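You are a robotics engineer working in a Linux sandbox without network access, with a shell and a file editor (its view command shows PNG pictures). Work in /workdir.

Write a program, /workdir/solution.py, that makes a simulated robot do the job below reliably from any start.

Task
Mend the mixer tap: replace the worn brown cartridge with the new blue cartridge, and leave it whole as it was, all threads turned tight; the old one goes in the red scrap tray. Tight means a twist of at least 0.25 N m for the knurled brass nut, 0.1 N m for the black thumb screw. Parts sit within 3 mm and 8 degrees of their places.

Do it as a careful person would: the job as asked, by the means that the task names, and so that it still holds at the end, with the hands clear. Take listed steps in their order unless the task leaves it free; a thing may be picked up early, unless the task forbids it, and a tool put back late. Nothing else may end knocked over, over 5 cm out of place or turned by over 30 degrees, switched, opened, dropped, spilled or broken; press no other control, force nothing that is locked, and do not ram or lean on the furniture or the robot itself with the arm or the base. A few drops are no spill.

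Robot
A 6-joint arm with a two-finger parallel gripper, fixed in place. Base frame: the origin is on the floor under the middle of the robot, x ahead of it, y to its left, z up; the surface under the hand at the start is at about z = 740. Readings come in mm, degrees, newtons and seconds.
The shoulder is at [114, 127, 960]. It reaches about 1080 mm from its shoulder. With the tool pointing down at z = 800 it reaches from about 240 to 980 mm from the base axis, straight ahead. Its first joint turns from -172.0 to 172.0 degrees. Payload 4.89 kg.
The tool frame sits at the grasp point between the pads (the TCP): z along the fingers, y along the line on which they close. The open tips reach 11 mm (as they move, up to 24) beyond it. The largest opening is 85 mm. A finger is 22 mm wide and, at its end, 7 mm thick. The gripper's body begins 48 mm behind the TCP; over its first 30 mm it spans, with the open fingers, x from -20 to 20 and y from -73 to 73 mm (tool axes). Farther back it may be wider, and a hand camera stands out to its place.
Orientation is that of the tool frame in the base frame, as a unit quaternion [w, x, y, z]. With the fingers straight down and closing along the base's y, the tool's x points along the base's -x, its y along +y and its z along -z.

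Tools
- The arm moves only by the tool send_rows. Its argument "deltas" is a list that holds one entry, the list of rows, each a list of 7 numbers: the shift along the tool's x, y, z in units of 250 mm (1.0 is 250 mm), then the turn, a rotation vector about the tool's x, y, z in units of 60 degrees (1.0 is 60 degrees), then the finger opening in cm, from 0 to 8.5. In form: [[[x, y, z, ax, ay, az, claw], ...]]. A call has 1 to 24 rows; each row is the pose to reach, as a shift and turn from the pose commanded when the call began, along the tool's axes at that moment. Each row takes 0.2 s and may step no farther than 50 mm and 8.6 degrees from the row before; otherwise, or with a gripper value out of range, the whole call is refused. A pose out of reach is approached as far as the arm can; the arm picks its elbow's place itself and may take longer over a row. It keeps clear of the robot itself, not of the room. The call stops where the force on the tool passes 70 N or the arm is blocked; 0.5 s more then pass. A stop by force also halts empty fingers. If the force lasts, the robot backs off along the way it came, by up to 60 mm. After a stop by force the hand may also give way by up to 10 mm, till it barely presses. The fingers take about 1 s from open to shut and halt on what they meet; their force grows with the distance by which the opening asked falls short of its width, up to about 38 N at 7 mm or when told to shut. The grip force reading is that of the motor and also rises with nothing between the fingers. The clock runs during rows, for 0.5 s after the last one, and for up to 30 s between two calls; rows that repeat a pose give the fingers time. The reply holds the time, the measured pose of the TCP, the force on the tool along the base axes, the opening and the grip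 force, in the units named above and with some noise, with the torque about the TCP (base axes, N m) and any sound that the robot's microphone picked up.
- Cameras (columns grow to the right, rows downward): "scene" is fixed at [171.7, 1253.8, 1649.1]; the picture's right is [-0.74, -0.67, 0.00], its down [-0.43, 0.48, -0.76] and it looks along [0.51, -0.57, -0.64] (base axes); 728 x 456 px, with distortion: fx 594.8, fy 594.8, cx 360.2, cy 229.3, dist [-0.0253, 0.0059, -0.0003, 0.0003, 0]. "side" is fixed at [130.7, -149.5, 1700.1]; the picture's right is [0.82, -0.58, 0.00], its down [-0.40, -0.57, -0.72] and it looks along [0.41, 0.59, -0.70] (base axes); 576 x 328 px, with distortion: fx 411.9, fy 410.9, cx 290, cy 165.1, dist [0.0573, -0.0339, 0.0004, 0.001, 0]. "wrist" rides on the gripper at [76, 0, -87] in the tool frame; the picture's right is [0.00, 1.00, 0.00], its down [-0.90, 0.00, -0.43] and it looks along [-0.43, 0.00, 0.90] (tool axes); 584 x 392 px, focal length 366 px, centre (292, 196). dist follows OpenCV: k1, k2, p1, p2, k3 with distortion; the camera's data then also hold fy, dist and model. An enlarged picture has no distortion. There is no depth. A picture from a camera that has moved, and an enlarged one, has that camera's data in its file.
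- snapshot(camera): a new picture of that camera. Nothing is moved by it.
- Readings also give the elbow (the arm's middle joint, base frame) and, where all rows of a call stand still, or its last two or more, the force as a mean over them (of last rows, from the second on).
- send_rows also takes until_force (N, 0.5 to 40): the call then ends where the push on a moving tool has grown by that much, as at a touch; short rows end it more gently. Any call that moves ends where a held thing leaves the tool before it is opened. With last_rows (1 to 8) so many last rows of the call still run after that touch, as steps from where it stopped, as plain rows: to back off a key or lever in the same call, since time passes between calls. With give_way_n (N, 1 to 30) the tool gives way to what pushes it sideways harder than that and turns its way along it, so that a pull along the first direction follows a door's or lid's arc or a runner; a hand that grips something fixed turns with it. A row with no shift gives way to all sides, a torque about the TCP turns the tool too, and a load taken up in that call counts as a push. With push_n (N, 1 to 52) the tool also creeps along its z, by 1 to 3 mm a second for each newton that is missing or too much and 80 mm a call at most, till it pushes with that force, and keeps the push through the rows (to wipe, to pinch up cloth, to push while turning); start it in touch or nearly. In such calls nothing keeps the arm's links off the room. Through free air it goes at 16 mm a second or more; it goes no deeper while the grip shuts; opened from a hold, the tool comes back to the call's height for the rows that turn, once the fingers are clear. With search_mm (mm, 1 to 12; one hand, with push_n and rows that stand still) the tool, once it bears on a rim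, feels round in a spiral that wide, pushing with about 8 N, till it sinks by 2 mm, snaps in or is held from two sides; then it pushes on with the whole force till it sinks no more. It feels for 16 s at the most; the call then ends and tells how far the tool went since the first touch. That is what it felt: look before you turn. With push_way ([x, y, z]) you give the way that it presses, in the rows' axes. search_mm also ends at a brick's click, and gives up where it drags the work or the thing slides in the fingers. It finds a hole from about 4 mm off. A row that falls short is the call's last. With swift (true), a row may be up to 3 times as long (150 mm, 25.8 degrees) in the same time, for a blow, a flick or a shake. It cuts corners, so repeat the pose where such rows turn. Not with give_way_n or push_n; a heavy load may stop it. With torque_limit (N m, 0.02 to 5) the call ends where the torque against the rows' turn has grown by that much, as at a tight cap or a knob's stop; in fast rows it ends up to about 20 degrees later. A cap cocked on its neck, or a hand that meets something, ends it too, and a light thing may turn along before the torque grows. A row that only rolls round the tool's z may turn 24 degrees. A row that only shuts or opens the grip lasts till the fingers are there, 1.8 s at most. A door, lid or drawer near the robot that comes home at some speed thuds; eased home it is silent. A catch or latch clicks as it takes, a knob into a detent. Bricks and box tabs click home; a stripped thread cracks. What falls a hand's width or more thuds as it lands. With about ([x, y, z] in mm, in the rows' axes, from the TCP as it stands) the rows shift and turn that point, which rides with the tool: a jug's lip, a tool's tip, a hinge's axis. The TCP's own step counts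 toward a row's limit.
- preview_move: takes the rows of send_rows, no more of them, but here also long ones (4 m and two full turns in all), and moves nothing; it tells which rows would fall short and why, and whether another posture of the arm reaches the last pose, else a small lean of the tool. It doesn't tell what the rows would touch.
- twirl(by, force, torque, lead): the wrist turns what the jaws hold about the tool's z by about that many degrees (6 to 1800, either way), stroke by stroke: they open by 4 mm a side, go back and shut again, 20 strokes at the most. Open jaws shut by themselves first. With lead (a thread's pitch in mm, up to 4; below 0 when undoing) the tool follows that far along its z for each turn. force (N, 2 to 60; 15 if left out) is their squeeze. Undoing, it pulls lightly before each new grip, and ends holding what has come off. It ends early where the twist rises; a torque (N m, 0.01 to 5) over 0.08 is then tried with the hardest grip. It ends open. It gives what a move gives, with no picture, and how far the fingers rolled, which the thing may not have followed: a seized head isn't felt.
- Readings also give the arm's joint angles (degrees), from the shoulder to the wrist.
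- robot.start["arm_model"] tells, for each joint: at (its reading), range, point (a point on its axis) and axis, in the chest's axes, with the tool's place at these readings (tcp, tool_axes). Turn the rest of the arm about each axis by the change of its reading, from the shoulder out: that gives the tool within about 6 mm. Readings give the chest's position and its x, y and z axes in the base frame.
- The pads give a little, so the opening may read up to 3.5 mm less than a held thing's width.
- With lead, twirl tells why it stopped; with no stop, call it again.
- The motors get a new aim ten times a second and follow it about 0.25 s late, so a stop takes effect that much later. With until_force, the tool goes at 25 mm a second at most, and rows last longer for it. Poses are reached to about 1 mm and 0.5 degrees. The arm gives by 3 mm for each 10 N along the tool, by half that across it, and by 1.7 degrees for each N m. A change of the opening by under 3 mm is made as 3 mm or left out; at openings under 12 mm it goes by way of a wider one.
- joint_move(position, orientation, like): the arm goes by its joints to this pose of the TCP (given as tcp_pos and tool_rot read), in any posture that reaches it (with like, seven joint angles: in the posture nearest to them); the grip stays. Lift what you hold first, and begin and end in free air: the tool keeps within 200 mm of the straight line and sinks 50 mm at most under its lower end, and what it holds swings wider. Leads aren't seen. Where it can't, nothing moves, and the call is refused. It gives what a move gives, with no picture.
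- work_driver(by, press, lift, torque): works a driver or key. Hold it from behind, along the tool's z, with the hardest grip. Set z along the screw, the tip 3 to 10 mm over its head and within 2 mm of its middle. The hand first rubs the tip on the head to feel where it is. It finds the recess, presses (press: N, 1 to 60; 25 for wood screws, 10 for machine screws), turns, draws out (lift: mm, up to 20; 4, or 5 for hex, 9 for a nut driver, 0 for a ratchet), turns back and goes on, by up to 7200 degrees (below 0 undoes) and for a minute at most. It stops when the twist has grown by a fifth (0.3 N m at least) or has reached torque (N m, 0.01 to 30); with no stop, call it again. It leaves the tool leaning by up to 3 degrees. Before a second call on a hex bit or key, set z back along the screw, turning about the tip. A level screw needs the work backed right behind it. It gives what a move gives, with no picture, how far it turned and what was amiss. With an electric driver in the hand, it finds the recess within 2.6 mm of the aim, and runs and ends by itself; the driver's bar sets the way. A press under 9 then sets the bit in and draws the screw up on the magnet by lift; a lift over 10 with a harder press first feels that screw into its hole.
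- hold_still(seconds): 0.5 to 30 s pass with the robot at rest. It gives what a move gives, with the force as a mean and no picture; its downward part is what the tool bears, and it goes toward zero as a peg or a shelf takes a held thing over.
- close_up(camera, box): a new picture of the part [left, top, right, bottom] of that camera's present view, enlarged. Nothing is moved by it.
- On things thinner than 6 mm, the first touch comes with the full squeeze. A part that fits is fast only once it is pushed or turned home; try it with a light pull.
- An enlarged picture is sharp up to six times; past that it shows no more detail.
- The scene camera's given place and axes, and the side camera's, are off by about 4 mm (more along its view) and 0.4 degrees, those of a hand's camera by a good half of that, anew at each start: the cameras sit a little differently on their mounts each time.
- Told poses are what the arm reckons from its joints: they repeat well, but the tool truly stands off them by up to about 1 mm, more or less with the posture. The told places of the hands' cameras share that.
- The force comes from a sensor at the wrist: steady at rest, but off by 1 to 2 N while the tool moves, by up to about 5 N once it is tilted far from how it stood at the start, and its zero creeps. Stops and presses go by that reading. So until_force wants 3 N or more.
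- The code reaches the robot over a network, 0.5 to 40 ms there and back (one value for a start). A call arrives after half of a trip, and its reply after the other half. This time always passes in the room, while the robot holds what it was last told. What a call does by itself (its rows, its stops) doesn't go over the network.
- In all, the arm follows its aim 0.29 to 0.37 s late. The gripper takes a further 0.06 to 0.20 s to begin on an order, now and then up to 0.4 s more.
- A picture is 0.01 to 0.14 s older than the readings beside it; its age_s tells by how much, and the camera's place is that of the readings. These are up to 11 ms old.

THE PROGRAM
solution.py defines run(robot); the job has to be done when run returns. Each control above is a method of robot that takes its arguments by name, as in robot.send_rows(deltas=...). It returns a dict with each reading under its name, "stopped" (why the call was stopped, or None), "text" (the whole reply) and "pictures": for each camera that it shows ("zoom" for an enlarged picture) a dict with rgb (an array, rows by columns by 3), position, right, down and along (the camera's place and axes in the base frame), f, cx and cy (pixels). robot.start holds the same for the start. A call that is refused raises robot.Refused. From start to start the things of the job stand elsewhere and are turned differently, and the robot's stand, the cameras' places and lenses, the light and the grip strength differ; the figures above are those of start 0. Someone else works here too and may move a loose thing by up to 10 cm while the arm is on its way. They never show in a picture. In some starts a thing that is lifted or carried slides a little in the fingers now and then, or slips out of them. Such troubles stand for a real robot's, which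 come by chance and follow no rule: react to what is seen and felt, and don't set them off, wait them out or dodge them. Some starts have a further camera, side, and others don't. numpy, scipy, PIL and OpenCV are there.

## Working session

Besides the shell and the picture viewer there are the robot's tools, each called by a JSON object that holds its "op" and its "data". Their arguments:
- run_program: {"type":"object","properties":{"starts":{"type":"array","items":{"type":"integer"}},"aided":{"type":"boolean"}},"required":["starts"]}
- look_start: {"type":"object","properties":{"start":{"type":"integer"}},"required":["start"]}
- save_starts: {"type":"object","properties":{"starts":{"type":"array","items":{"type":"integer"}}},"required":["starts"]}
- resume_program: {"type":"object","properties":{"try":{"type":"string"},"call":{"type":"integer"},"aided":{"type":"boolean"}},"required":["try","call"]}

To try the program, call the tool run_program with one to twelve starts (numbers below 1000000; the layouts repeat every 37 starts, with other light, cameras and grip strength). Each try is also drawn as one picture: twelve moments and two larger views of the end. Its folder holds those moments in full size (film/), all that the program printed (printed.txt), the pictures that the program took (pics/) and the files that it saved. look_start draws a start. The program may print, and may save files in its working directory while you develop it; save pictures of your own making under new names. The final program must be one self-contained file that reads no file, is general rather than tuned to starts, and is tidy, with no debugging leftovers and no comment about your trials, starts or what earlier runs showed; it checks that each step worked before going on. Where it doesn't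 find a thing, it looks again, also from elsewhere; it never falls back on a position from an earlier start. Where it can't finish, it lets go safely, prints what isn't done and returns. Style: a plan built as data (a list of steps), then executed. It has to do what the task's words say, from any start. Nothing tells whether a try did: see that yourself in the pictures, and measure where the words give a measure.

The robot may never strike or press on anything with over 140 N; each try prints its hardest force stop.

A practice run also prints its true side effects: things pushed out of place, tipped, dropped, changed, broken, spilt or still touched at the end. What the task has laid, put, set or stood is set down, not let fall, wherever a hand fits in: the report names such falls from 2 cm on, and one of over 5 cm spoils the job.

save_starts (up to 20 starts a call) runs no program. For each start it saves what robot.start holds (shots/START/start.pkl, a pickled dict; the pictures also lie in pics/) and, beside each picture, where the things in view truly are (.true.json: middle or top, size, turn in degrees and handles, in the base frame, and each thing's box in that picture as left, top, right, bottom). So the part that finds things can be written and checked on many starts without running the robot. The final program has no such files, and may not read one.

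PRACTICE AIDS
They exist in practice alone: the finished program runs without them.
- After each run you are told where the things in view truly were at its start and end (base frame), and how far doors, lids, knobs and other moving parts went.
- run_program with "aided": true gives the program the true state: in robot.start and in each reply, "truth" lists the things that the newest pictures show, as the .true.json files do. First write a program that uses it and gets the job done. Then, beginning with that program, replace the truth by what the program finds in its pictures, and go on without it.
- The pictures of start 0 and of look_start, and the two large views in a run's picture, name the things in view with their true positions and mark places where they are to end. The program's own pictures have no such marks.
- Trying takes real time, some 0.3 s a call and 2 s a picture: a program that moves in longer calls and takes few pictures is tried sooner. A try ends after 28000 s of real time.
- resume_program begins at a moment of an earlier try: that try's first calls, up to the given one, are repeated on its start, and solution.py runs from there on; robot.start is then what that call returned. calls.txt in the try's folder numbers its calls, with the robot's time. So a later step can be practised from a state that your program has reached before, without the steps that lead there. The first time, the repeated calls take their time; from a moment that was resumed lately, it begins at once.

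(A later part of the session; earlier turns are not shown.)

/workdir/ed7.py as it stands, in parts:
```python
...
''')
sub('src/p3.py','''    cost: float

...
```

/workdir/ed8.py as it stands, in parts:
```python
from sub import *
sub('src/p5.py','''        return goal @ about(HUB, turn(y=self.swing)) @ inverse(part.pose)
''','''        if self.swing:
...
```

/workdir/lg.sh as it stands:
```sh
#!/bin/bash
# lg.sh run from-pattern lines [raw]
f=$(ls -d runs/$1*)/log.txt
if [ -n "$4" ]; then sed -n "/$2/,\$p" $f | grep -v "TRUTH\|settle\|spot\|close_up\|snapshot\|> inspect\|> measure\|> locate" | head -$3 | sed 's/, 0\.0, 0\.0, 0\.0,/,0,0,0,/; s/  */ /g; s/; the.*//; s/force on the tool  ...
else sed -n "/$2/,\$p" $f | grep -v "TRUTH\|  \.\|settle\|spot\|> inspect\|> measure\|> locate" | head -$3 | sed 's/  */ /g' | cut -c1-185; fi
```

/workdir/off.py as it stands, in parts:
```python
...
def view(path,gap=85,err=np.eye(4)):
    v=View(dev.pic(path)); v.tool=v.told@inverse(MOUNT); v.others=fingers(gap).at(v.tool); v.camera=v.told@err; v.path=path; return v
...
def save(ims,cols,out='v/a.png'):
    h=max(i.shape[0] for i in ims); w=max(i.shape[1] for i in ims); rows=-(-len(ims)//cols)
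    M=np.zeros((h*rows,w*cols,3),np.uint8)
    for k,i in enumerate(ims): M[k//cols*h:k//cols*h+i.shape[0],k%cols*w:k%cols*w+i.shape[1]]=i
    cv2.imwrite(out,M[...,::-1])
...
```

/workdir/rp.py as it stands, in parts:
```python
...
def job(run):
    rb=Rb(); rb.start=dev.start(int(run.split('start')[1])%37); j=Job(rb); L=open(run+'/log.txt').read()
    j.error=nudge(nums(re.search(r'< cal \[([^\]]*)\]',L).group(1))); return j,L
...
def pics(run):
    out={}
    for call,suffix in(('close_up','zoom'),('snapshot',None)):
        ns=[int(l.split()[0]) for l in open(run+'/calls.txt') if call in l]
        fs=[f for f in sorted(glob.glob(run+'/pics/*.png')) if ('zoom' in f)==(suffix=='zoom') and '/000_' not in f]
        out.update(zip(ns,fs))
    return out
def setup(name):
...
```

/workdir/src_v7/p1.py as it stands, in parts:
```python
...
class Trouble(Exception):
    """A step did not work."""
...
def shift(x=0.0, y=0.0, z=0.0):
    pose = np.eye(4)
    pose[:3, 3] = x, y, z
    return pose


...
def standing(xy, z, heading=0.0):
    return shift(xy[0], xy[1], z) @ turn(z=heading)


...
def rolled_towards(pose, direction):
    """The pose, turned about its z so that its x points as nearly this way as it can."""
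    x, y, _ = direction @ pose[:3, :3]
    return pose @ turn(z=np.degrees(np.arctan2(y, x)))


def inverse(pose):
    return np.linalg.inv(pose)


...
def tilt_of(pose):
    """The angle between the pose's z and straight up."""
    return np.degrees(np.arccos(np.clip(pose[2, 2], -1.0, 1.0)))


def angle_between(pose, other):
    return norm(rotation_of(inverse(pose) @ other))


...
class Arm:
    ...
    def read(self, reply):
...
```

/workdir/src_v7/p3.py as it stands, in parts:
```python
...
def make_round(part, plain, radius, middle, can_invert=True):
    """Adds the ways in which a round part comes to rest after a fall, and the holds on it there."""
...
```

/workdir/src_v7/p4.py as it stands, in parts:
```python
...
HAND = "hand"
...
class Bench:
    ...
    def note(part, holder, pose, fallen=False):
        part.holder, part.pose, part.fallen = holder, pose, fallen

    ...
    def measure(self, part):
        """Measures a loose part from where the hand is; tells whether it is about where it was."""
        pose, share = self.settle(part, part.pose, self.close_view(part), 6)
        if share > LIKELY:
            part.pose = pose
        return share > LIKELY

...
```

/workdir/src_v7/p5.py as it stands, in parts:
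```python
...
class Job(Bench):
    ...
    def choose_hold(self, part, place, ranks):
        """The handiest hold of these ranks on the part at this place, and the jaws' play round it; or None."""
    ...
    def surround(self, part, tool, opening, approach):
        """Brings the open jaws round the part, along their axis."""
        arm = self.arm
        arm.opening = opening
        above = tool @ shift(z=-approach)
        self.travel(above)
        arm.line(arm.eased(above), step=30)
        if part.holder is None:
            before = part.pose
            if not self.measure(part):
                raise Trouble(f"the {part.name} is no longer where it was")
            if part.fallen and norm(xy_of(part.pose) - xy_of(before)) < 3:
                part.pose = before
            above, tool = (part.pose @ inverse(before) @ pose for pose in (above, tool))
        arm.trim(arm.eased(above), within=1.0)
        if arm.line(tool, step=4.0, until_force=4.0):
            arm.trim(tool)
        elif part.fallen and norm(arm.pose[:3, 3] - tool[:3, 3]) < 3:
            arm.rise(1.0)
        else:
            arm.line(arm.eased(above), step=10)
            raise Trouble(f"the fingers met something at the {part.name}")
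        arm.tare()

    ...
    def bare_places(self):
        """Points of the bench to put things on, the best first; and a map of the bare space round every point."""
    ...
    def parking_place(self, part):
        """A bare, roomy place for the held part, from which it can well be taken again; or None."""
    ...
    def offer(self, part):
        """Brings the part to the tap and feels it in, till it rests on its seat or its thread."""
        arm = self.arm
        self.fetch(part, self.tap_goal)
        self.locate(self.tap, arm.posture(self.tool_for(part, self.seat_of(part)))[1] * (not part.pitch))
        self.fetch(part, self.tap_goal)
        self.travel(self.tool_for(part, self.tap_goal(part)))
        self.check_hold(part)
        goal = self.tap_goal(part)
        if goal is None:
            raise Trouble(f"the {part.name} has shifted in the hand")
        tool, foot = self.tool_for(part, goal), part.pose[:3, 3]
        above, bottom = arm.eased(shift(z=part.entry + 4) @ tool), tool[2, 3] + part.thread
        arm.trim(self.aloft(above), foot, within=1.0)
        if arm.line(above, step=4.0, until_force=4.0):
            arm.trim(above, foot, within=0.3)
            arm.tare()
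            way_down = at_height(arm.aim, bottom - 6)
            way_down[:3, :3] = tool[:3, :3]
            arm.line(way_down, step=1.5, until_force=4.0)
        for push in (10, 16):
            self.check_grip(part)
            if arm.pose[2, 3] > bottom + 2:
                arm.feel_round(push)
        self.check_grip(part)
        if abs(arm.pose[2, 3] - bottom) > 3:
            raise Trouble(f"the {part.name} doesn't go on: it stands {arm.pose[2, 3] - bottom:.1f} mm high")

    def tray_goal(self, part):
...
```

View /workdir/runs/030_start66/film.png

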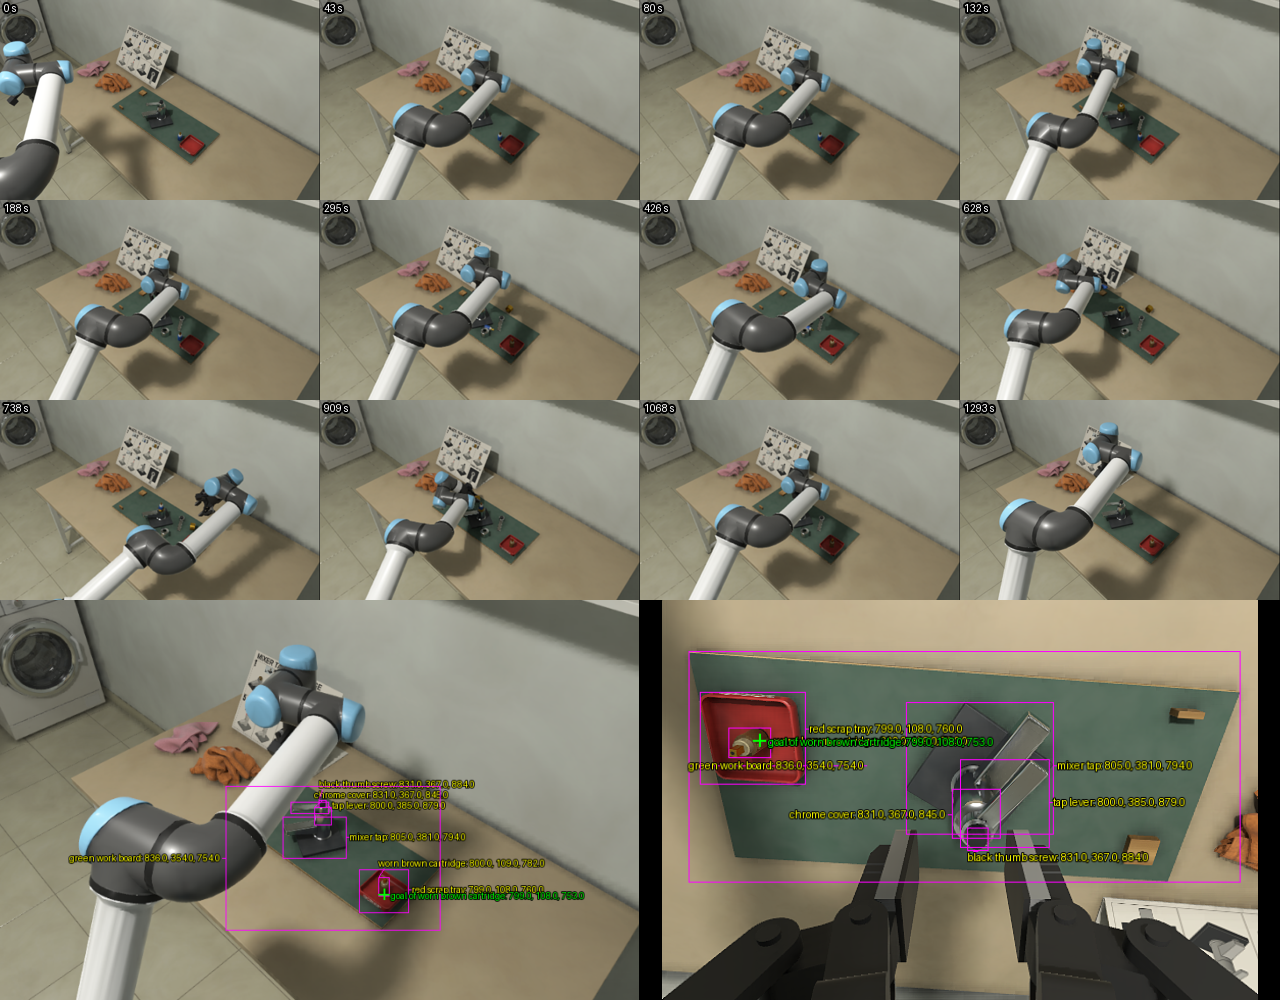

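```bash
cd /workdir && ./lg.sh 030_start66 "361.2 #236.*drag" 22 raw; echo ...; grep -n "TRUTH" runs/030_start66/log.txt | sed 's/  */ /g' | sed -n 1,80p | cut -c1-170
```

```text
 361.2 #236 > drag new cartridge
 363.4 #237 .3 [0.0,0,0,0, 0.0, -58.3, 65.0] p[800.5, 280.8, 929.4] j-58.4 F[-0.1, 0.6, 0.4] T-0.03 g64.9
 364.9 #238 .4 [-2.0, 1.5, 0.0, 0.0, -0.0, -20.6, 65.0] p[799.9, 283.1, 929.2] j-79.0 F[0.2, 0.3, 0.9] T-0.02 g64.9
 366.6 #239 .1 [0.0,0,0,0, 0.0, 0.0, 0.0] p[799.9, 283.2, 929.3] j-79.1 F[0.42, 0.43, 1.0] T-0.01 g0.0
 368.1 #240 .4 [-0.0, -0.0, 114.7, 0.0, 0.0, -0.0, 0.0] p[800.3, 283.4, 815.4] j-79.1 F[0.3, 0.6, 0.5] T0.0 g0.0
 371.8 #241 .16 [0.0, 0.0, 23.0, 0.0, -0.0, -0.0, 0.0] {'until_force': 4.0} p[800.0, 283.5, 797.4] j-79.1 F[-0.2, 0.1, 1.4] T-0.01 g0.0 stopped in row 16: the F
 376.5 #242 .20 [48.0,0,0,0, -0.0, -0.0, 0.0] {'push_n': 6} p[800.1, 235.5, 784.3] j-82.6 F[0.1, 1.3, 1.3] T0.0 g0.0
 379.4 #243 .11 [0.0, 0.0, -145.7, 0.0, -0.0, -0.0, 0.0] p[799.8, 235.3, 929.2] j-82.6 F[-0.1, 0.7, 0.1] T-0.02 g0.0
 379.4 #243 > survey new cartridge
 381.5 #244 .1 [0.0,0,0,0, 0.0, 0.0, 85.0] p[799.8, 235.3, 929.2] j-82.6 F[-0.2, 0.76, -0.13] T-0.02 g85.3
 382.8 #245 .3 [0.0,0,0,0, 0.0, 62.6, 85.0] p[799.8, 235.4, 929.3] j-19.8 F[-0.4, 0.8, 0.4] T-0.03 g85.3
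 384.3 #246 .4 [-8.3, 11.7, -0.0, 0.0, 0.0, 18.7, 85.0] p[801.3, 249.0, 929.3] j-0.2 F[0.7, -0.1, 0.7] T-0.03 g85.3
 385.5 #248 .2 [0.0,0,0,0, 0.0, 40.2, 85.0] p[801.4, 248.9, 929.3] j39.8 F[0.0, 0.5, 0.7] T-0.02 g85.3
 387.0 #249 .4 [0.0, -0.0, 0.0, 0.0, -0.0, 19.8, 85.0] p[801.4, 249.0, 929.1] j59.8 F[0.2, 0.2, 0.1] T-0.02 g85.3
 388.7 #251 .5 [0.0,0,0,0, 0.0, -99.8, 85.0] p[801.3, 248.8, 929.8] j-40.1 F[-0.3, -0.2, 0.6] T-0.02 g85.3
 390.2 #252 .4 [0.0, 0.0, 0.0, -0.0, -0.0, -20.2, 85.0] p[801.8, 249.1, 929.7] j-60.1 F[-0.6, 1.3, 0.5] T-0.02 g85.3
 390.2 #253 triangulate 3 [802.08 249.75 761.03] [789.24 300.41 760.5 ] h111 tilt89
 390.2 #253 < survey True s0.34 new cartridge at [789.24 300.41 760.5 ] h111.9 lean89.5 FALLEN | err[-0.95 -0.49 2.27] 179.9 tilt90
 390.2 #253 > take new cartridge
 403.2 #254 .2 [0.0,0,0,0, 0.0, 40.1, 85.0] p[801.8, 249.1, 929.8] j-20.1 F[-0.2, 0.2, 0.2] T-0.03 g85.3
 404.8 #255 .4 [-10.5, 29.4,0,0,0, 17.6, 85.0] p[796.8, 280.0, 929.3] j-0.1 F[0.7, 0.6, 0.3] T-0.03 g85.3
 404.8 #257 < measure True s0.64 new cartridge at [789.23 300.4 760.5 ] h112.0 lean89.5 FALLEN | err[-0.92 -0.48 2.27] 180.0 tilt90
...
102: 100.0 #65 TRUTH tap lever [799.0, 384.0, 876.0] #64 -> [799.0, 384.0, 895.0] -119.0 4
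103: 100.0 #65 TRUTH black thumb screw [831.0, 367.0, 887.0] #64 -> [831.0, 367.0, 903.0] 90.0 4
105: 101.0 #66 TRUTH tap lever [799.0, 384.0, 895.0] #65 -> [799.0, 384.0, 916.0] -119.0 4
106: 101.0 #66 TRUTH black thumb screw [831.0, 367.0, 903.0] #65 -> [830.0, 367.0, 924.0] 90.0 4
112: 103.5 #68 TRUTH tap lever [799.0, 384.0, 916.0] #67 -> [913.0, 220.0, 913.0] -82.0 9
113: 103.5 #68 TRUTH black thumb screw [830.0, 367.0, 924.0] #67 -> [949.0, 225.0, 924.0] 127.0 9
117: 105.0 #70 TRUTH tap lever [913.0, 220.0, 913.0] #69 -> [877.0, 255.0, 909.0] -60.0 17
118: 105.0 #70 TRUTH black thumb screw [949.0, 225.0, 924.0] #69 -> [905.0, 271.0, 924.0] 148.0 17
120: 106.9 #71 TRUTH tap lever [877.0, 255.0, 909.0] #70 -> [877.0, 255.0, 782.0] -60.0 17
121: 106.9 #71 TRUTH black thumb screw [905.0, 271.0, 924.0] #70 -> [906.0, 271.0, 797.0] 148.0 17
126: 108.7 #73 TRUTH tap lever [877.0, 255.0, 782.0] #72 -> [877.0, 254.0, 764.0] -60.0 16
127: 108.7 #73 TRUTH black thumb screw [906.0, 271.0, 797.0] #72 -> [905.0, 271.0, 778.0] 148.0 16
129: 110.9 #74 TRUTH tap lever [877.0, 254.0, 764.0] #73 -> [877.0, 254.0, 757.0] -60.0 16
130: 110.9 #74 TRUTH black thumb screw [905.0, 271.0, 778.0] #73 -> [905.0, 271.0, 772.0] 148.0 16
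152: 128.0 #85 TRUTH chrome cover [831.0, 366.0, 845.0] #84 -> [831.0, 366.0, 877.0] -119.0 0
154: 129.3 #86 TRUTH chrome cover [831.0, 366.0, 877.0] #85 -> [831.0, 367.0, 915.0] -119.0 0
160: 131.7 #88 TRUTH chrome cover [831.0, 367.0, 915.0] #87 -> [808.0, 530.0, 915.0] -86.0 5
163: 134.3 #90 TRUTH chrome cover [808.0, 530.0, 915.0] #89 -> [804.0, 277.0, 915.0] -103.0 0
168: 135.8 #92 TRUTH chrome cover [804.0, 277.0, 915.0] #91 -> [760.0, 268.0, 915.0] -91.0 1
170: 137.7 #93 TRUTH chrome cover [760.0, 268.0, 915.0] #92 -> [760.0, 268.0, 796.0] -90.0 1
175: 139.8 #95 TRUTH chrome cover [760.0, 268.0, 796.0] #94 -> [760.0, 268.0, 773.0] -90.0 1
177: 141.8 #96 TRUTH chrome cover [760.0, 268.0, 773.0] #95 -> [760.0, 268.0, 767.0] -90.0 0
218: 199.4 #125 TRUTH knurled brass nut [831.0, 367.0, 848.0] #124 -> [831.0, 367.0, 862.0] 122.0 0
220: 200.9 #126 TRUTH knurled brass nut [831.0, 367.0, 862.0] #125 -> [831.0, 367.0, 913.0] 122.0 0
228: 205.8 #129 TRUTH knurled brass nut [832.0, 367.0, 913.0] #128 -> [1004.0, 293.0, 761.0] 94.0 90
286: 249.2 #154 TRUTH worn brown cartridge [830.0, 367.0, 850.0] #153 -> [830.0, 367.0, 872.0] -118.0 0
288: 250.3 #155 TRUTH worn brown cartridge [830.0, 367.0, 872.0] #154 -> [830.0, 367.0, 890.0] -118.0 1
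294: 253.1 #157 TRUTH worn brown cartridge [830.0, 367.0, 890.0] #156 -> [822.0, 53.0, 892.0] 178.0 0
304: 254.7 #160 TRUTH worn brown cartridge [822.0, 53.0, 892.0] #159 -> [800.0, 110.0, 891.0] -180.0 1
306: 256.2 #161 TRUTH worn brown cartridge [800.0, 110.0, 891.0] #160 -> [800.0, 109.0, 807.0] -180.0 1
311: 258.0 #163 TRUTH worn brown cartridge [800.0, 109.0, 807.0] #162 -> [800.0, 109.0, 788.0] -180.0 1
313: 260.1 #164 TRUTH worn brown cartridge [800.0, 109.0, 788.0] #163 -> [800.0, 109.0, 782.0] -180.0 1
367: 281.1 #185 TRUTH blue cartridge [790.0, 185.0, 778.0] #184 -> [790.0, 185.0, 786.0] -88.0 1
369: 283.0 #186 TRUTH blue cartridge [790.0, 185.0, 786.0] #185 -> [790.0, 185.0, 890.0] -88.0 1
376: 285.6 #188 TRUTH blue cartridge [790.0, 185.0, 890.0] #187 -> [803.0, 274.0, 761.0] 17.0 90
525: 420.9 #263 TRUTH blue cartridge [801.0, 274.0, 760.0] #262 -> [802.0, 271.0, 761.0] 0.0 104
527: 423.8 #264 TRUTH blue cartridge [802.0, 271.0, 761.0] #263 -> [801.0, 274.0, 760.0] 20.0 90
561: 465.1 #284 TRUTH blue cartridge [801.0, 274.0, 760.0] #283 -> [802.0, 271.0, 761.0] 7.0 98
563: 468.0 #285 TRUTH blue cartridge [802.0, 271.0, 761.0] #284 -> [802.0, 272.0, 760.0] 19.0 90
637: 550.9 #328 TRUTH blue cartridge [802.0, 273.0, 760.0] #327 -> [802.0, 273.0, 768.0] 16.0 90
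639: 554.0 #329 TRUTH blue cartridge [802.0, 273.0, 768.0] #328 -> [781.0, 268.0, 807.0] 16.0 90
641: 559.5 #330 TRUTH blue cartridge [781.0, 268.0, 807.0] #329 -> [781.0, 268.0, 900.0] 16.0 90
643: 561.0 #331 TRUTH blue cartridge [781.0, 268.0, 900.0] #330 -> [780.0, 267.0, 915.0] 16.0 90
650: 564.0 #334 TRUTH blue cartridge [780.0, 267.0, 915.0] #333 -> [781.0, 267.0, 916.0] -44.0 110
652: 566.1 #335 TRUTH blue cartridge [781.0, 267.0, 916.0] #334 -> [850.0, 436.0, 914.0] -37.0 92
658: 569.0 #338 TRUTH blue cartridge [850.0, 435.0, 913.0] #337 -> [857.0, 498.0, 914.0] -120.0 89
660: 570.9 #339 TRUTH blue cartridge [857.0, 498.0, 914.0] #338 -> [858.0, 498.0, 786.0] -120.0 88
665: 572.8 #341 TRUTH blue cartridge [858.0, 498.0, 786.0] #340 -> [857.0, 497.0, 767.0] -120.0 88
718: 613.2 #369 TRUTH blue cartridge [856.0, 497.0, 763.0] #368 -> [856.0, 497.0, 771.0] -120.0 90
720: 616.3 #370 TRUTH blue cartridge [856.0, 497.0, 771.0] #369 -> [829.0, 512.0, 803.0] -120.0 90
722: 621.8 #371 TRUTH blue cartridge [829.0, 512.0, 803.0] #370 -> [829.0, 512.0, 897.0] -120.0 90
724: 623.5 #372 TRUTH blue cartridge [829.0, 512.0, 897.0] #371 -> [829.0, 512.0, 917.0] -120.0 90
731: 628.5 #375 TRUTH blue cartridge [829.0, 512.0, 917.0] #374 -> [838.0, 515.0, 923.0] 138.0 53
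733: 631.6 #376 TRUTH blue cartridge [838.0, 515.0, 923.0] #375 -> [970.0, 92.0, 916.0] 94.0 43
737: 633.3 #378 TRUTH blue cartridge [970.0, 92.0, 916.0] #377 -> [964.0, 84.0, 916.0] 9.0 46
739: 635.4 #379 TRUTH blue cartridge [964.0, 84.0, 916.0] #378 -> [917.0, 91.0, 925.0] 8.0 1
741: 637.4 #380 TRUTH blue cartridge [917.0, 91.0, 925.0] #379 -> [918.0, 91.0, 803.0] 8.0 1
746: 640.1 #382 TRUTH blue cartridge [918.0, 91.0, 803.0] #381 -> [918.0, 94.0, 783.0] 13.0 4
748: 642.0 #383 TRUTH blue cartridge [918.0, 94.0, 783.0] #382 -> [918.0, 94.0, 779.0] 13.0 4
776: 660.8 #398 TRUTH blue cartridge [918.0, 91.0, 778.0] #397 -> [918.0, 92.0, 786.0] 13.0 0
778: 662.7 #399 TRUTH blue cartridge [918.0, 92.0, 786.0] #398 -> [918.0, 91.0, 891.0] 13.0 0
785: 667.0 #402 TRUTH blue cartridge [917.0, 94.0, 891.0] #401 -> [807.0, 328.0, 892.0] -120.0 0
794: 668.6 #405 TRUTH blue cartridge [807.0, 328.0, 892.0] #404 -> [829.0, 367.0, 892.0] -120.0 0
799: 670.7 #407 TRUTH blue cartridge [829.0, 367.0, 892.0] #406 -> [830.0, 368.0, 872.0] -119.0 0
806: 679.6 #413 TRUTH blue cartridge [830.0, 367.0, 872.0] #412 -> [830.0, 367.0, 850.0] -119.0 0
849: 704.8 #435 TRUTH knurled brass nut [1004.0, 293.0, 761.0] #434 -> [1004.0, 293.0, 768.0] 94.0 90
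851: 707.9 #436 TRUTH knurled brass nut [1004.0, 293.0, 768.0] #435 -> [992.0, 292.0, 812.0] 94.0 90
853: 713.5 #437 TRUTH knurled brass nut [992.0, 292.0, 812.0] #436 -> [992.0, 292.0, 906.0] 92.0 89
855: 714.6 #438 TRUTH knurled brass nut [992.0, 292.0, 906.0] #437 -> [992.0, 292.0, 914.0] 91.0 89
862: 719.3 #441 TRUTH knurled brass nut [992.0, 292.0, 914.0] #440 -> [946.0, 186.0, 912.0] 120.0 104
868: 723.0 #444 TRUTH knurled brass nut [945.0, 185.0, 912.0] #443 -> [899.0, 183.0, 913.0] 32.0 91
870: 724.7 #445 TRUTH knurled brass nut [899.0, 183.0, 913.0] #444 -> [899.0, 183.0, 794.0] 32.0 91
875: 726.4 #447 TRUTH knurled brass nut [899.0, 183.0, 794.0] #446 -> [899.0, 183.0, 774.0] 32.0 91
877: 728.3 #448 TRUTH knurled brass nut [899.0, 183.0, 774.0] #447 -> [899.0, 183.0, 770.0] 32.0 91
921: 755.5 #468 TRUTH knurled brass nut [899.0, 183.0, 769.0] #467 -> [899.0, 183.0, 777.0] 29.0 90
923: 758.6 #469 TRUTH knurled brass nut [899.0, 183.0, 777.0] #468 -> [908.0, 152.0, 808.0] 29.0 90
925: 764.1 #470 TRUTH knurled brass nut [908.0, 152.0, 808.0] #469 -> [909.0, 152.0, 903.0] 29.0 90
927: 765.8 #471 TRUTH knurled brass nut [909.0, 152.0, 903.0] #470 -> [908.0, 152.0, 919.0] 29.0 90
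934: 770.6 #474 TRUTH knurled brass nut [908.0, 152.0, 919.0] #473 -> [906.0, 154.0, 923.0] 132.0 13
936: 772.9 #475 TRUTH knurled brass nut [906.0, 154.0, 923.0] #474 -> [893.0, 410.0, 917.0] 156.0 48
```

```bash
cd /workdir && ./lg.sh 030_start66 "741.9 #460" 75 | cut -c1-190; cat rp.py | head -60; uptime
```

```text
 741.9 #460 < measure True s0.55 nut at [891.46 194.64 770. ] h120.2 lean90.0 FALLEN | err[ 0.26 -0.02 0. ] -179.8 tilt90
 741.9 #460 hold nut (2, 42, 14, 47, 140)
 741.9 #460 > surround nut
 747.7 #464 < measure True s0.78 nut at [890.92 195.57 770. ] h120.4 lean90.0 FALLEN | err[-0.24 0.94 0. ] -179.6 tilt90
 754.2 #467 > lift nut
 766.9 #473 < inspect True s0.96 nut at [901.79 163.7 919.51] h-148.4 lean90.5 FALLEN rel[ -7.39 1.27 -23.16 68.94 -0.35 165.2 ] | err[ 0.43 -0.05 0.38] -87.4 tilt90
 766.9 #473 > lay_aside nut
 772.9 #476 > set_down nut
 777.1 #479 < inspect True s0.96 nut at [917.55 462.2 794.71] h-21.7 lean89.6 FALLEN rel[ -7.59 -0.13 -23.92 68.51 -0.18 165.6 ] | err[ 0.83 -0.1 -0.2 ] -169.7 tilt89
 785.2 #483 > take nut
 788.4 #487 < measure True s0.79 nut at [916.81 463.47 770. ] h-30.4 lean90.0 FALLEN | err[0.16 0.3 0. ] 179.6 tilt90
 788.4 #487 hold nut (2, 42, 14, 45, 140)
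 788.4 #487 > surround nut
 795.2 #491 < measure True s0.96 nut at [917.75 462.84 770. ] h-30.3 lean90.0 FALLEN | err[ 1.09 -0.35 0. ] 179.7 tilt90
 802.6 #495 > lift nut
 815.2 #501 < inspect True s0.88 nut at [890.47 479.93 919.54] h95.4 lean90.3 FALLEN rel[ -8.73 -0.61 -23.37 -69.06 -0.6 -165.54] | err[ 0.77 -0.35 0.48] -54.6 tilt90
 815.2 #501 > lay_aside nut
 818.5 #503 > set_down nut
 822.7 #506 < inspect True s0.96 nut at [914.84 461.29 795.06] h-83.4 lean89.9 FALLEN rel[ -8.43 -0.16 -23.63 -69.28 -0.33 -165.76] | err[ 1.19 -0.89 0.09] 127.6 tilt90
 830.9 #510 > take nut
 834.2 #514 < measure True s0.81 nut at [915.01 462.81 770. ] h-30.5 lean90.0 FALLEN | err[ 0.38 -0.34 0. ] 179.5 tilt90
 834.2 #514 hold nut (2, 42, 14, 45, 140)
 834.2 #514 > surround nut
 839.0 #518 < measure True s0.93 nut at [915.17 462.57 770. ] h-30.2 lean90.0 FALLEN | err[ 0.51 -0.63 0. ] 179.8 tilt90
 846.5 #522 > lift nut
 858.8 #528 < inspect True s0.91 nut at [889.01 479.4 918.43] h42.4 lean89.9 FALLEN rel[ -7.39 -0.51 -24.37 -68.43 -0.52 -165.87] | err[ 0.34 -0.82 0.45] -106.6 tilt90
 858.8 #528 > lay_aside nut
 862.1 #530 > set_down nut
 866.3 #533 < inspect True s0.95 nut at [915.93 460.84 795.12] h-122.1 lean90.0 FALLEN rel[ -7.77 -0.53 -24.67 -68.51 -0.39 -165.99] | err[ 1.3 -0.31 0.11] 88.9 tilt90
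 874.5 #537 > take nut
 877.8 #541 < measure True s0.79 nut at [914.42 462.04 770. ] h-30.3 lean90.0 FALLEN | err[-0.23 -0.14 1. ] 179.7 tilt90
 877.8 #541 hold nut (2, 42, 14, 45, 140)
 877.8 #541 > surround nut
 882.6 #545 < measure True s0.60 nut at [913.53 462.7 770. ] h-29.3 lean90.0 FALLEN | err[-1.24 0.31 1. ] -179.3 tilt90
 889.1 #548 > lift nut
 901.7 #554 < inspect True s0.90 nut at [888.8 477.74 918.99] h59.2 lean90.0 FALLEN rel[ -8.03 -0.32 -24.35 -68.48 -0.81 -165.62] | err[ 1.09 -0.55 -0.01] -90.8 tilt90
 901.7 #554 > lay_aside nut
 905.0 #556 > set_down nut
 909.1 #559 < inspect True s0.97 nut at [915.69 461.53 795.26] h176.4 lean90.2 FALLEN rel[ -8.02 -0.46 -24.36 -68.54 -0.71 -165.72] | err[ 1.02 -0.69 0.21] 26.4 tilt90
 917.4 #563 > take nut
 920.9 #567 < measure True s0.81 nut at [915.09 461.95 770. ] h-30.5 lean90.0 FALLEN | err[-0.54 -0.19 1. ] -179.5 tilt90
 920.9 #567 hold nut (2, 42, 14, 45, 140)
 920.9 #567 > surround nut
 925.8 #571 < measure True s0.58 nut at [913.37 462.32 770. ] h-32.0 lean90.0 FALLEN | err[-2.07 0.47 1. ] 179.0 tilt90
 931.6 #574 > lift nut
 943.9 #580 < inspect True s0.89 nut at [889.37 477.51 918.49] h39.5 lean89.9 FALLEN rel[ -8.22 -0.5 -24.7 -68.69 -0.51 -165.76] | err[ 0.69 -0.73 -0.48] -109.5 tilt90
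 943.9 #580 > lay_aside nut
 947.4 #582 > set_down nut
 951.5 #585 < inspect True s0.97 nut at [915.99 461.66 794.82] h-93.8 lean89.8 FALLEN rel[ -8.51 -0.59 -24.64 -68.72 -0.31 -165.98] | err[ 1.35 -0.51 -0.13] 117.2 tilt90
 959.7 #589 > take nut
 963.2 #593 < measure True s0.83 nut at [914.65 462.37 770. ] h-30.2 lean90.0 FALLEN | err[-0.02 0.17 1. ] 179.8 tilt90
 963.2 #593 hold nut (2, 42, 14, 45, 140)
 963.2 #593 > surround nut
 968.1 #597 < measure True s0.60 nut at [913.39 462.79 770. ] h-31.9 lean90.0 FALLEN | err[-1.08 0.92 1. ] 178.1 tilt90
 978.3 #604 > lift nut
 990.6 #610 < inspect True s0.88 nut at [889.13 478.11 919.34] h146.2 lean90.3 FALLEN rel[ -9.11 -0.42 -24.51 -69.07 -0.31 -166.01] | err[ 0.46 -0.09 0.28] -3.8 tilt90
 990.6 #610 > lay_aside nut
 998.2 #615 > set_down nut
1004.2 #619 < inspect True s0.97 nut at [898.48 198.88 775.24] h-120.2 lean0.2 FALLEN rel[ -7.28 -0.43 -24.42 -69.47 -0.4 -165.7 ] | err[ 0.48 -0.06 0.74] -120.2 tilt0
1012.4 #623 ! offer the hand gets no good hold on the nut [('knurled brass nut', [897.0, 198.0, 763.0], 90.0, 0, 623)]
1012.4 #623 > recover
1013.5 #624 > offer nut
1013.5 #624 > take nut
1017.5 #628 < measure True s0.95 nut at [896.89 197.74 749. ] h-120.0 lean0.0 | err[-0.11 -0.26 -0.5 ] -120.0 tilt0
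1017.5 #628 hold nut (0, 41.5, 14, 0, 0)
1017.5 #628 > surround nut
1020.6 #631 < measure True s0.87 nut at [897. 197.55 749. ] h-120.0 lean0.0 | err[ 0. -0.45 -0.5 ] -120.0 tilt0
1026.2 #634 > lift nut
1029.4 #637 < inspect True s0.95 nut at [896.43 197.39 901.16] h-120.0 lean0.8 rel[ -0.13 0.11 -28.84 -0.38 -0.7 60. ] | err[ 0.61 -0.61 0.66] -120.0 tilt0
1031.3 #640 < measure True s0.69 tap at [831.53 366.25 749. ] h150.2 lean0.0 | err[ 0.75 -0.01 0. ] -0.8 tilt0
1033.0 #642 < inspect True s0.95 nut at [831.67 365.99 901.17] h-90.2 lean0.2 rel[ -0.04 0.2 -29.24 -0.42 -0.68 60. ] | err[ 0.72 -0.04 0.67] -120.2 tilt1
1047.9 #654 < measure True s0.80 tap at [831.45 366.44 749. ] h151.2 lean0.0 | err[ 0.41 -0.27 0. ] 0.2 tilt0
1047.9 #654 > tighten nut
1047.9 #654 > surround nut
1106.1 #682 > wind_up nut

exec(open('off.py').read())
import re
class Rb: Refused=KeyError
def nums(s): return np.array([float(x) for x in re.findall(r'-?\d+\.?\d*(?:e-?\d+)?',s)])
KEY={'tap':'tap','worn cartridge':'old','new cartridge':'new','nut':'nut','cover':'cover','lever':'lever','thumb screw':'screw','scrap tray':'tray'}
MID={'tap':(29.7,0,45),'old':(1.5,0,29),'new':(1.5,0,29),'nut':(0,0,13.5),'cover':(0,0,18),'lever':(36.5,0,14.5),'screw':(0,0,11),'tray':(0,0,11)}
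def job(run):
    rb=Rb(); rb.start=dev.start(int(run.split('start')[1])%37); j=Job(rb); L=open(run+'/log.txt').read()
    j.error=nudge(nums(re.search(r'< cal \[([^\]]*)\]',L).group(1))); return j,L
def events(L,kind):
    for m in re.finditer(r'#(\d+) +< '+kind+r' (True|False) s([\d.]+) ([a-z ]+) at \[([^\]]*)\] h(\S+) lean(\S+)(?: rel\[([^\]]*)\])? \| err\[([^\]]*)\] (\S+) tilt(\S+)',L):
        yield dict(n=int(m[1]),ok=m[2]=='True',s=float(m[3]),key=KEY.get(m[4]),at=nums(m[5]),h=float(m[6]),lean=float(m[7]),rel=None if m[8] is None else nums(m[8]),err=nums(m[9]),dyaw=float(m[10]),tilt=float(m[11]))
def pics(run):
    out={}
    for call,suffix in(('close_up','zoom'),('snapshot',None)):
        ns=[int(l.split()[0]) for l in open(run+'/calls.txt') if call in l]
        fs=[f for f in sorted(glob.glob(run+'/pics/*.png')) if ('zoom' in f)==(suffix=='zoom') and '/000_' not in f]
        out.update(zip(ns,fs))
    return out
def setup(name):
    run=glob.glob('runs/'+name+'*')[0]; P=pics(run); j,L=job(run)
    j.board=find_board([View(q) for _,q in j.robot.start['pictures'].items() if _!='wrist'])
    v=view(P[min(k for k in P if 'wrist' in P[k])]); j.green=np.median(tint(v.colours(apply(j.board, grid((0, 0), BOARD_HALF - 20, 8)))), (0, 1))
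    for k in ('tap','tray','new'): j.identify(j.parts[k],v,xy_of(j.board),(270,400))
    v.camera=v.told@j.error; j.map_room(v)
    m=re.search(r'< cal .* tap at \[([^\]]*)\] h(\S+)',L); j.tap.pose=standing(nums(m[1]),749,float(m[2]))
    return j,L,P
 08:46:29 up 11:27,  0 users,  load average: 0.00, 0.00, 0.02
```

```bash
cd /workdir && ./lg.sh 030_start69 "260.6 #190.*hold" 14 raw; echo; ./lg.sh 030_start66 "735.2 #454.*hold" 8 raw; grep -n "make_round(nut\|make_round(cover" src_v*/p3.py; cat off.py | head -30
```

```text
 260.6 #190 hold new cartridge (1, 8, 14, 32, 58)
 260.6 #190 > surround new cartridge
 262.9 #191 .5 [0.0,0,0,0, 0.0, -99.3, 22.0] p[965.1, 330.9, 929.3] j-99.6 F[0.3, 0.4, -0.5] T-0.02 g20.4
 265.6 #192 .6 [-18.9, 8.9, -2.5, -7.0, 27.9, -27.6, 22.0] p[950.2, 344.4, 928.7] j-119.8 F[0.3, -0.2, -1.3] T-0.03 g20.4
 267.1 #193 .4 [-52.4, 0.8, 83.2, -0.4, -0.2, -0.2, 22.0] p[950.0, 344.2, 831.0] j-119.7 F[0.2, 0.3, -0.6] T-0.04 g20.4
 267.1 #194 < measure True s1.00 new cartridge at [964.65 330.17 749. ] h-132.5 lean0.0 | err[-1.37 -2.93 0. ] -177.5 tilt0
 269.4 #195 .23 [34.3, -0.7, 20.7, -94.6, -0.0, 151.2, 22.0] p[949.4, 342.2, 830.2] j-111.0 F[0.3, 0.4, -1.1] T-0.05 g20.4 out of reach, approached as far as the arm can: row 2 (row 2: 
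 269.4 #195 ! surround the arm doesn't reach so far [('blue cartridge', [965.0, 332.0, 778.0], 135.0, 0, 195)]
 269.4 #195 > recover
 270.4 #196 .2 [0.0,0,0,0, 0.0, 0.0, 22.0] p[949.4, 342.2, 830.1] j-111.0 F[0.43, 0.17, -1.17] T-0.04 g20.4
 275.1 #197 .20 [53.0, -0.1, -84.6, 3.6, 1.3, 2.3, 22.0] {'until_force': 22} p[949.1, 342.5, 930.7] j-110.9 F[0.4, 0.0, -2.1] T-0.03 g20.4
 275.1 #197 > offer new cartridge
 275.1 #197 > take new cartridge
 276.8 #198 .4 [0.0,0,0,0, 0.0, 90.6, 22.0] p[949.3, 342.6, 931.0] j-20.1 F[0.1, -0.4, -1.1] T-0.01 g20.4

 735.2 #454 hold nut (2, 42, 14, 47, 140)
 735.2 #454 > surround nut
 737.5 #455 .11 [-7.7, -39.1, 0.0, -37.3, 31.4, 53.5, 56.0] p[902.6, 157.3, 929.3] j20.7 F[1.5, 1.6, 0.1] T0.13 g57.1 out of reach, approached as far as the arm can: row 7 (row 7: joint
 737.5 #455 ! surround the arm doesn't reach so far [('knurled brass nut', [898.0, 183.0, 770.0], 30.0, 90, 455)]
 737.5 #455 > recover
 738.6 #456 .2 [0.0,0,0,0, 0.0, 0.0, 56.0] p[902.9, 157.3, 929.0] j20.7 F[1.47, 1.67, 0.11] T0.15 g57.1
 739.8 #457 .1 [0.3, 0.2, -0.6, -0.5, -0.7, -0.5, 56.0] {'until_force': 22} p[902.4, 157.2, 929.5] j20.4 F[1.7, 1.4, -0.5] T0.14 g57.1
 739.8 #457 > offer nut
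src_v5/p3.py:122:    make_round(nut, shape, 21, 11)
src_v5/p3.py:128:    make_round(cover, shape, 24, 14)
src_v6/p3.py:122:    make_round(nut, shape, 21, 11)
src_v6/p3.py:128:    make_round(cover, shape, 24, 14)
src_v7/p3.py:130:    make_round(nut, shape, 21, 11)
src_v7/p3.py:136:    make_round(cover, shape, 24, 14)
import glob, json, dev, time
exec(''.join(open(f'src/p{k}.py').read() for k in (1,2,3,4,5)))
np.set_printoptions(precision=2,suppress=True,linewidth=200)
_d=dev.start(0); _w=View(_d['pictures']['wrist'])
MOUNT=inverse(pointing_down(_d['tcp_pos'],_d['tcp_pos'][2],180))@_w.told
def view(path,gap=85,err=np.eye(4)):
    v=View(dev.pic(path)); v.tool=v.told@inverse(MOUNT); v.others=fingers(gap).at(v.tool); v.camera=v.told@err; v.path=path; return v
def draw(v,shape,pose,z=1,col=(255,0,255),im=None):
    if im is None: im=cv2.resize(np.ascontiguousarray(v.data['rgb']),None,fx=z,fy=z,interpolation=cv2.INTER_CUBIC)
    for p in v.outline(shape,pose)[1]:
        q=(p+.5)*z-.5
        if abs(q).max()<5000: cv2.circle(im,(int(round(q[0]*8)),int(round(q[1]*8))),6,col,-1,cv2.LINE_AA,3)
    return im
def save(ims,cols,out='v/a.png'):
    h=max(i.shape[0] for i in ims); w=max(i.shape[1] for i in ims); rows=-(-len(ims)//cols)
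    M=np.zeros((h*rows,w*cols,3),np.uint8)
    for k,i in enumerate(ims): M[k//cols*h:k//cols*h+i.shape[0],k%cols*w:k%cols*w+i.shape[1]]=i
    cv2.imwrite(out,M[...,::-1])
def vec(T): return np.r_[T[:3,3],rotation_of(T)]
def bundle(sets,groups,cams,fixed=(),windows=(2,1.2,.8,.6,.5),campri=(3,3,3,.4,.4,.4)):
    """sets: dicts(views,pose,free,cam,solids(fn of params),names); groups: name->(builder(a,b),a,b)"""
    from scipy.sparse import lil_matrix
    G={k:np.array(v[1:],float) for k,v in groups.items()}; names=list(G)
    for w in windows:
        rows=[];n=2*len(names); ci={c:n+6*i for i,c in enumerate(cams)}; n+=6*len(cams); A=[];B=[];stat={k:[0,0,[]] for k in names}
        for s in sets: s['i']=n; n+=6
        for s in sets:
            for v in s['views']:
                v.camera=v.told@cams[s['cam']]
                for k in s['names']:
```

```bash
cd /workdir && grep -n "new cartridge" runs/030_start69/log.txt | grep "< measure\|< inspect\|settle" | sed 's/  */ /g' | cut -c1-200 | head -30; python3 - <<'E'
exec(open('rp.py').read())
run='runs/030_start69'; P=pics(run); j,L=job(run)
ims=[]
for n in (190,194,201,205):
    if n in P: 
        v=view(P[n]); ims.append(cv2.resize(np.ascontiguousarray(v.data['rgb']),(584,392)))
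print([k for k in P if 185<k<210])
save(ims,2)
E
```

```text
15: 2.8 #4 settle new cartridge [964.05 328.49 749. ] h44 share 0.77
16: 2.8 #4 settle new cartridge [944.12 331.6 749. ] h32 share 0.39
17: 2.8 #4 settle new cartridge [957.92 351.24 749. ] h-8 share 0.36
18: 2.8 #4 settle new cartridge [941.14 333.31 749. ] h-15 share 0.38
40: 18.9 #19 settle new cartridge [963.87 331.52 749. ] h46 share 0.91
229: 193.2 #128 settle new cartridge [962.42 330.56 749. ] h46 share 0.94
285: 227.0 #155 settle new cartridge [963.95 331.41 749. ] h48 share 0.89
300: 228.8 #159 settle new cartridge [963.9 331.43 749. ] h48 share 0.89
371: 260.6 #189 settle new cartridge [964.38 330.49 749. ] h47 share 0.96
374: 260.6 #190 settle new cartridge [964.32 330.47 749. ] h46 share 0.99
375: 260.6 #190 < measure True s0.99 new cartridge at [964.32 330.47 749. ] h45.9 lean0.0 | err[ 0.37 -0.45 0. ] 0.9 tilt0
383: 267.1 #194 settle new cartridge [964.65 330.17 749. ] h-132 share 1.00
384: 267.1 #194 < measure True s1.00 new cartridge at [964.65 330.17 749. ] h-132.5 lean0.0 | err[-1.37 -2.93 0. ] -177.5 tilt0
396: 278.8 #200 settle new cartridge [963.96 330.5 749. ] h-133 share 0.88
399: 278.8 #201 settle new cartridge [964.03 330.39 749. ] h46 share 1.00
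400: 278.8 #201 < measure True s1.00 new cartridge at [964.03 330.39 749. ] h45.8 lean0.0 | err[ 0.07 -0.53 0. ] 0.8 tilt0
407: 282.7 #204 settle new cartridge [964.56 330.81 749. ] h46 share 0.98
408: 282.7 #204 < measure True s0.98 new cartridge at [964.56 330.81 749. ] h46.1 lean0.0 | err[ 0.6 -0.11 0. ] 1.1 tilt0
419: 290.2 #210 < inspect True s0.99 new cartridge at [963.34 330.88 859.96] h45.5 lean0.6 rel[ 14.2 -0.46 -68.89 -25.06 1.06 177.77] | err[ 0.65 -0.22 -0.05] 0.5 tilt1
433: 298.7 #216 settle new cartridge [889.92 259.02 749. ] h-143 share 0.00
434: 298.7 #216 settle new cartridge [867.52 251.86 749. ] h162 share 0.59
435: 298.7 #216 settle new cartridge [892.92 253.02 749. ] h-87 share 0.00
436: 298.7 #216 settle new cartridge [887.92 261.02 749. ] h-81 share 0.00
438: 298.7 #216 settle new cartridge [862.2 259.33 761.5 ] h162 share 0.00
439: 298.7 #216 settle new cartridge [850.4 263.65 761.5 ] h173 share 0.00
440: 298.7 #216 settle new cartridge [897.15 238.95 761.5 ] h-81 share 0.00
441: 298.7 #216 settle new cartridge [861.78 258.48 761.5 ] h164 share 0.00
470: 322.6 #228 settle new cartridge [886.99 259.23 749. ] h4 share 0.77
473: 322.6 #229 settle new cartridge [886.95 259.13 749. ] h24 share 0.98
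474: 322.6 #229 < measure True s0.98 new cartridge at [886.95 259.13 749. ] h24.1 lean0.0 | err[ 0.32 -0.25 0. ] 1.1 tilt0
[187, 190, 194, 201, 204, 186, 189, 200]
```

View /workdir/v/a.png

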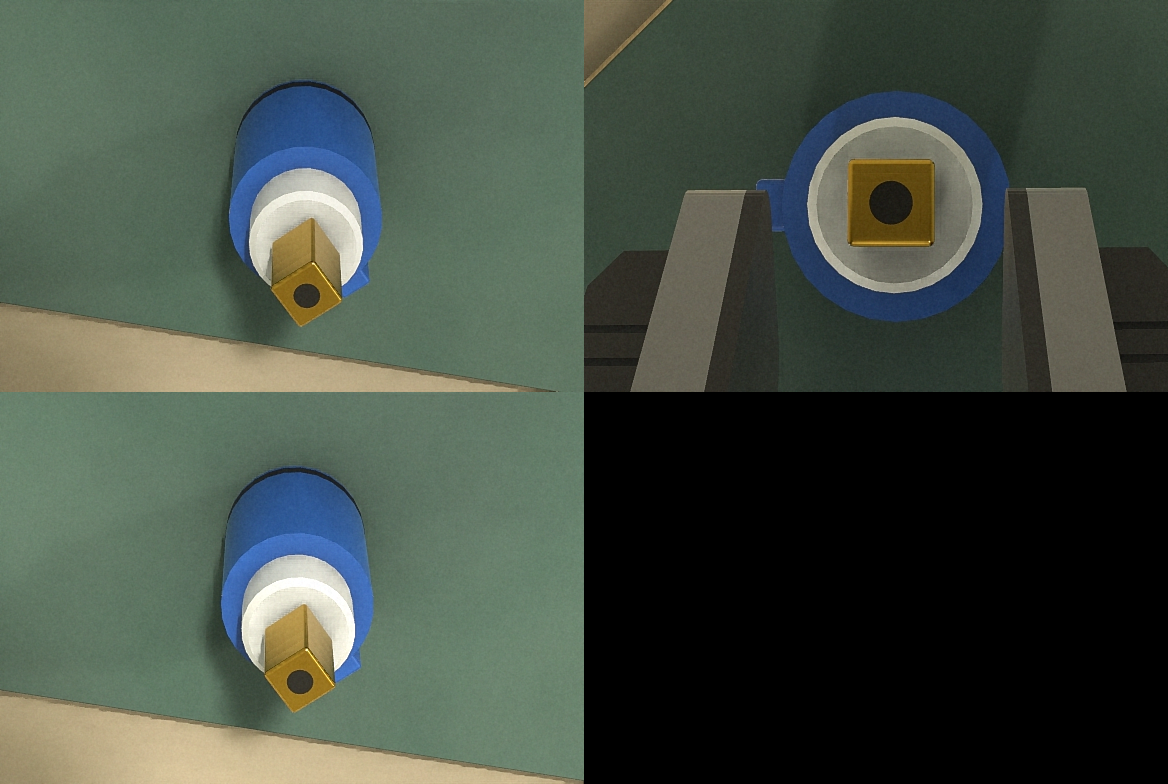

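```bash
cd /workdir && cat sub.py && cat > t12.py <<'E'
exec(open('rp.py').read())
j,L,P=setup('030_start66'); rng=np.random.default_rng(0)
for k in ('screw','lever'): j.note(j.parts[k],None,None)
for key in ('nut','cover'):
  for k in ('nut','cover'): j.note(j.parts[k],None,None)
  part=j.parts[key]
  for ri in (1,2):
    res=[]
    for n in range(12):
        pts,_=j.bare_places(); p=pts[rng.integers(len(pts))]
        place=standing(p,p[2],rng.uniform(0,360))@part.rests[ri]
        j.note(part,None,place,True); j.tried=[]
        c=j.choose_hold(part,place,range(2,5))
        if c is None: res.append('none'); j.note(part,None,None); continue
        h=c[0]; j.span,j.proper,j.swing=h.width,False,0
        part.holder=HAND; part.pose=shift(*rng.normal(0,1,3)*[1,0,1])@inverse(h.pose)
        g,_=j.parking_place(part); res.append((h.rank,round(h.cost),None if g is None else round(tilt_of(g)))); j.note(part,None,None)
    print(key,ri,res,flush=True)
E
time python3 t12.py
python3 - <<'E'
import re
def sub(f,a,b):
    s=open(f).read(); assert s.count(a)==1,(f,a,s.count(a)); open(f,'w').write(s.replace(a,b))
sub('src/p3.py','make_round(nut, shape, 21, 11)','make_round(nut, shape, 21, 16)')
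sub('src/p3.py','make_round(cover, shape, 24, 14)','make_round(cover, shape, 24, 18)')
sub('src/p5.py','''            if not self.measure(part):
                raise Trouble(f"the {part.name} is no longer where it was")''','''            if not self.measure(part) or angle_between(part.pose, before) > 20:
                raise Trouble(f"the {part.name} is no longer as it was seen")''')
sub('src/p5.py','''        if abs(arm.pose[2, 3] - bottom) > 3:
''','''        if abs(arm.pose[2, 3] - bottom) > 3:
            self.proper = False
''')
E
time python3 t12.py
```

```text
def sub(f,*pairs):
    s=open(f).read()
    for a,b in zip(pairs[::2],pairs[1::2]):
        assert s.count(a)==1,(f,s.count(a),a)
        s=s.replace(a,b)
    open(f,'w').write(s)
def between(f,a,b,new):
    s=open(f).read(); i=s.index(a); j=s.index(b,i+1); open(f,'w').write(s[:i]+new+s[j:])
nut 1 [(3, 210, 90), (2, 140, 90), (3, 210, 90), (2, 148, 0), (3, 210, 90), (3, 210, 90), (3, 210, 90), (3, 210, 90), (3, 210, 90), (2, 140, 90), (2, 140, 0), (2, 140, 90)]
nut 2 [(3, 210, 180), (3, 210, 180), (3, 210, 180), (3, 210, 180), (3, 210, 180), (3, 210, 180), (3, 210, 180), (3, 210, 180), (3, 210, 180), (3, 210, 180), (3, 210, 180), (3, 210, 180)]
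cover 1 [(2, 140, 0), (3, 210, 90), (2, 144, 0), (2, 140, 0), (2, 140, 0), (3, 210, 90), (2, 148, 0), (3, 210, 90), (2, 140, 0), (3, 210, 90), (2, 140, 0), (3, 230, 90)]
cover 2 [(3, 210, 180), (3, 210, 180), (3, 210, 180), (3, 210, 180), (3, 210, 180), (3, 210, 180), (3, 210, 180), (3, 210, 90), (3, 210, 180), (3, 210, 180), (3, 210, 180), (3, 210, 180)]
nut 1 [(3, 210, 90), (3, 210, 90), (3, 210, 90), (2, 140, 0), (3, 210, 90), (3, 210, 90), (3, 210, 90), (3, 210, 90), (3, 210, 90), (2, 140, 0), (2, 144, 0), (2, 140, 0)]
nut 2 [(3, 214, 180), (3, 214, 180), (3, 214, 180), (3, 214, 180), (3, 214, 180), (3, 214, 180), (3, 214, 180), (3, 214, 180), (3, 214, 180), (3, 214, 90), (3, 214, 180), (3, 214, 180)]
cover 1 [(2, 140, 0), (3, 210, 90), (2, 144, 0), (2, 140, 0), (2, 140, 0), (3, 210, 90), (2, 148, 0), (3, 210, 90), (2, 140, 0), (3, 210, 90), (2, 140, 0), (3, 230, 90)]
cover 2 [(3, 210, 180), (3, 214, 180), (3, 210, 180), (3, 210, 180), (3, 210, 180), (3, 210, 180), (3, 210, 180), (3, 214, 90), (3, 210, 180), (3, 210, 180), (3, 210, 180), (3, 210, 180)]
real	0m45.477s
user	0m45.554s
sys	0m0.192s

real	0m41.138s
user	0m41.230s
sys	0m0.172s
```

```bash
cd /workdir && python3 - <<'E'
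from sub import *
sub('t12.py',"part.holder=HAND; part.pose=shift(*rng.normal(0,1,3)*[1,0,1])@inverse(h.pose)","tool=place@h.pose; part.holder=HAND; part.pose=shift(*rng.normal(0,1,3)*[1,0,1])@inverse(tool)@rolled_towards(place,-tool[:3,2])")
E
time python3 t12.py
```

```text
nut 1 [(3, 210, 90), (3, 210, 90), (3, 210, 90), (2, 140, 0), (3, 210, 90), (3, 210, 90), (3, 210, 90), (3, 210, 90), (3, 210, 90), (2, 140, 0), (2, 144, 0), (2, 140, 0)]
nut 2 [(3, 214, 90), (3, 214, 90), (3, 214, 90), (3, 214, 90), (3, 214, 90), (3, 214, 90), (3, 214, 90), (3, 214, 90), (3, 214, 90), (3, 214, 90), (3, 214, 90), (3, 214, 90)]
cover 1 [(2, 140, 0), (3, 210, 90), (2, 144, 0), (2, 140, 0), (2, 140, 0), (3, 210, 90), (2, 148, 0), (3, 210, 90), (2, 140, 0), (3, 210, 90), (2, 140, 0), (3, 230, 90)]
cover 2 [(3, 210, 90), (3, 214, 90), (3, 210, 90), (3, 210, 90), (3, 210, 90), (3, 210, 90), (3, 210, 90), (3, 214, 90), (3, 210, 90), (3, 210, 90), (3, 210, 90), (3, 210, 90)]
real	1m0.072s
user	1m0.157s
sys	0m0.192s
```

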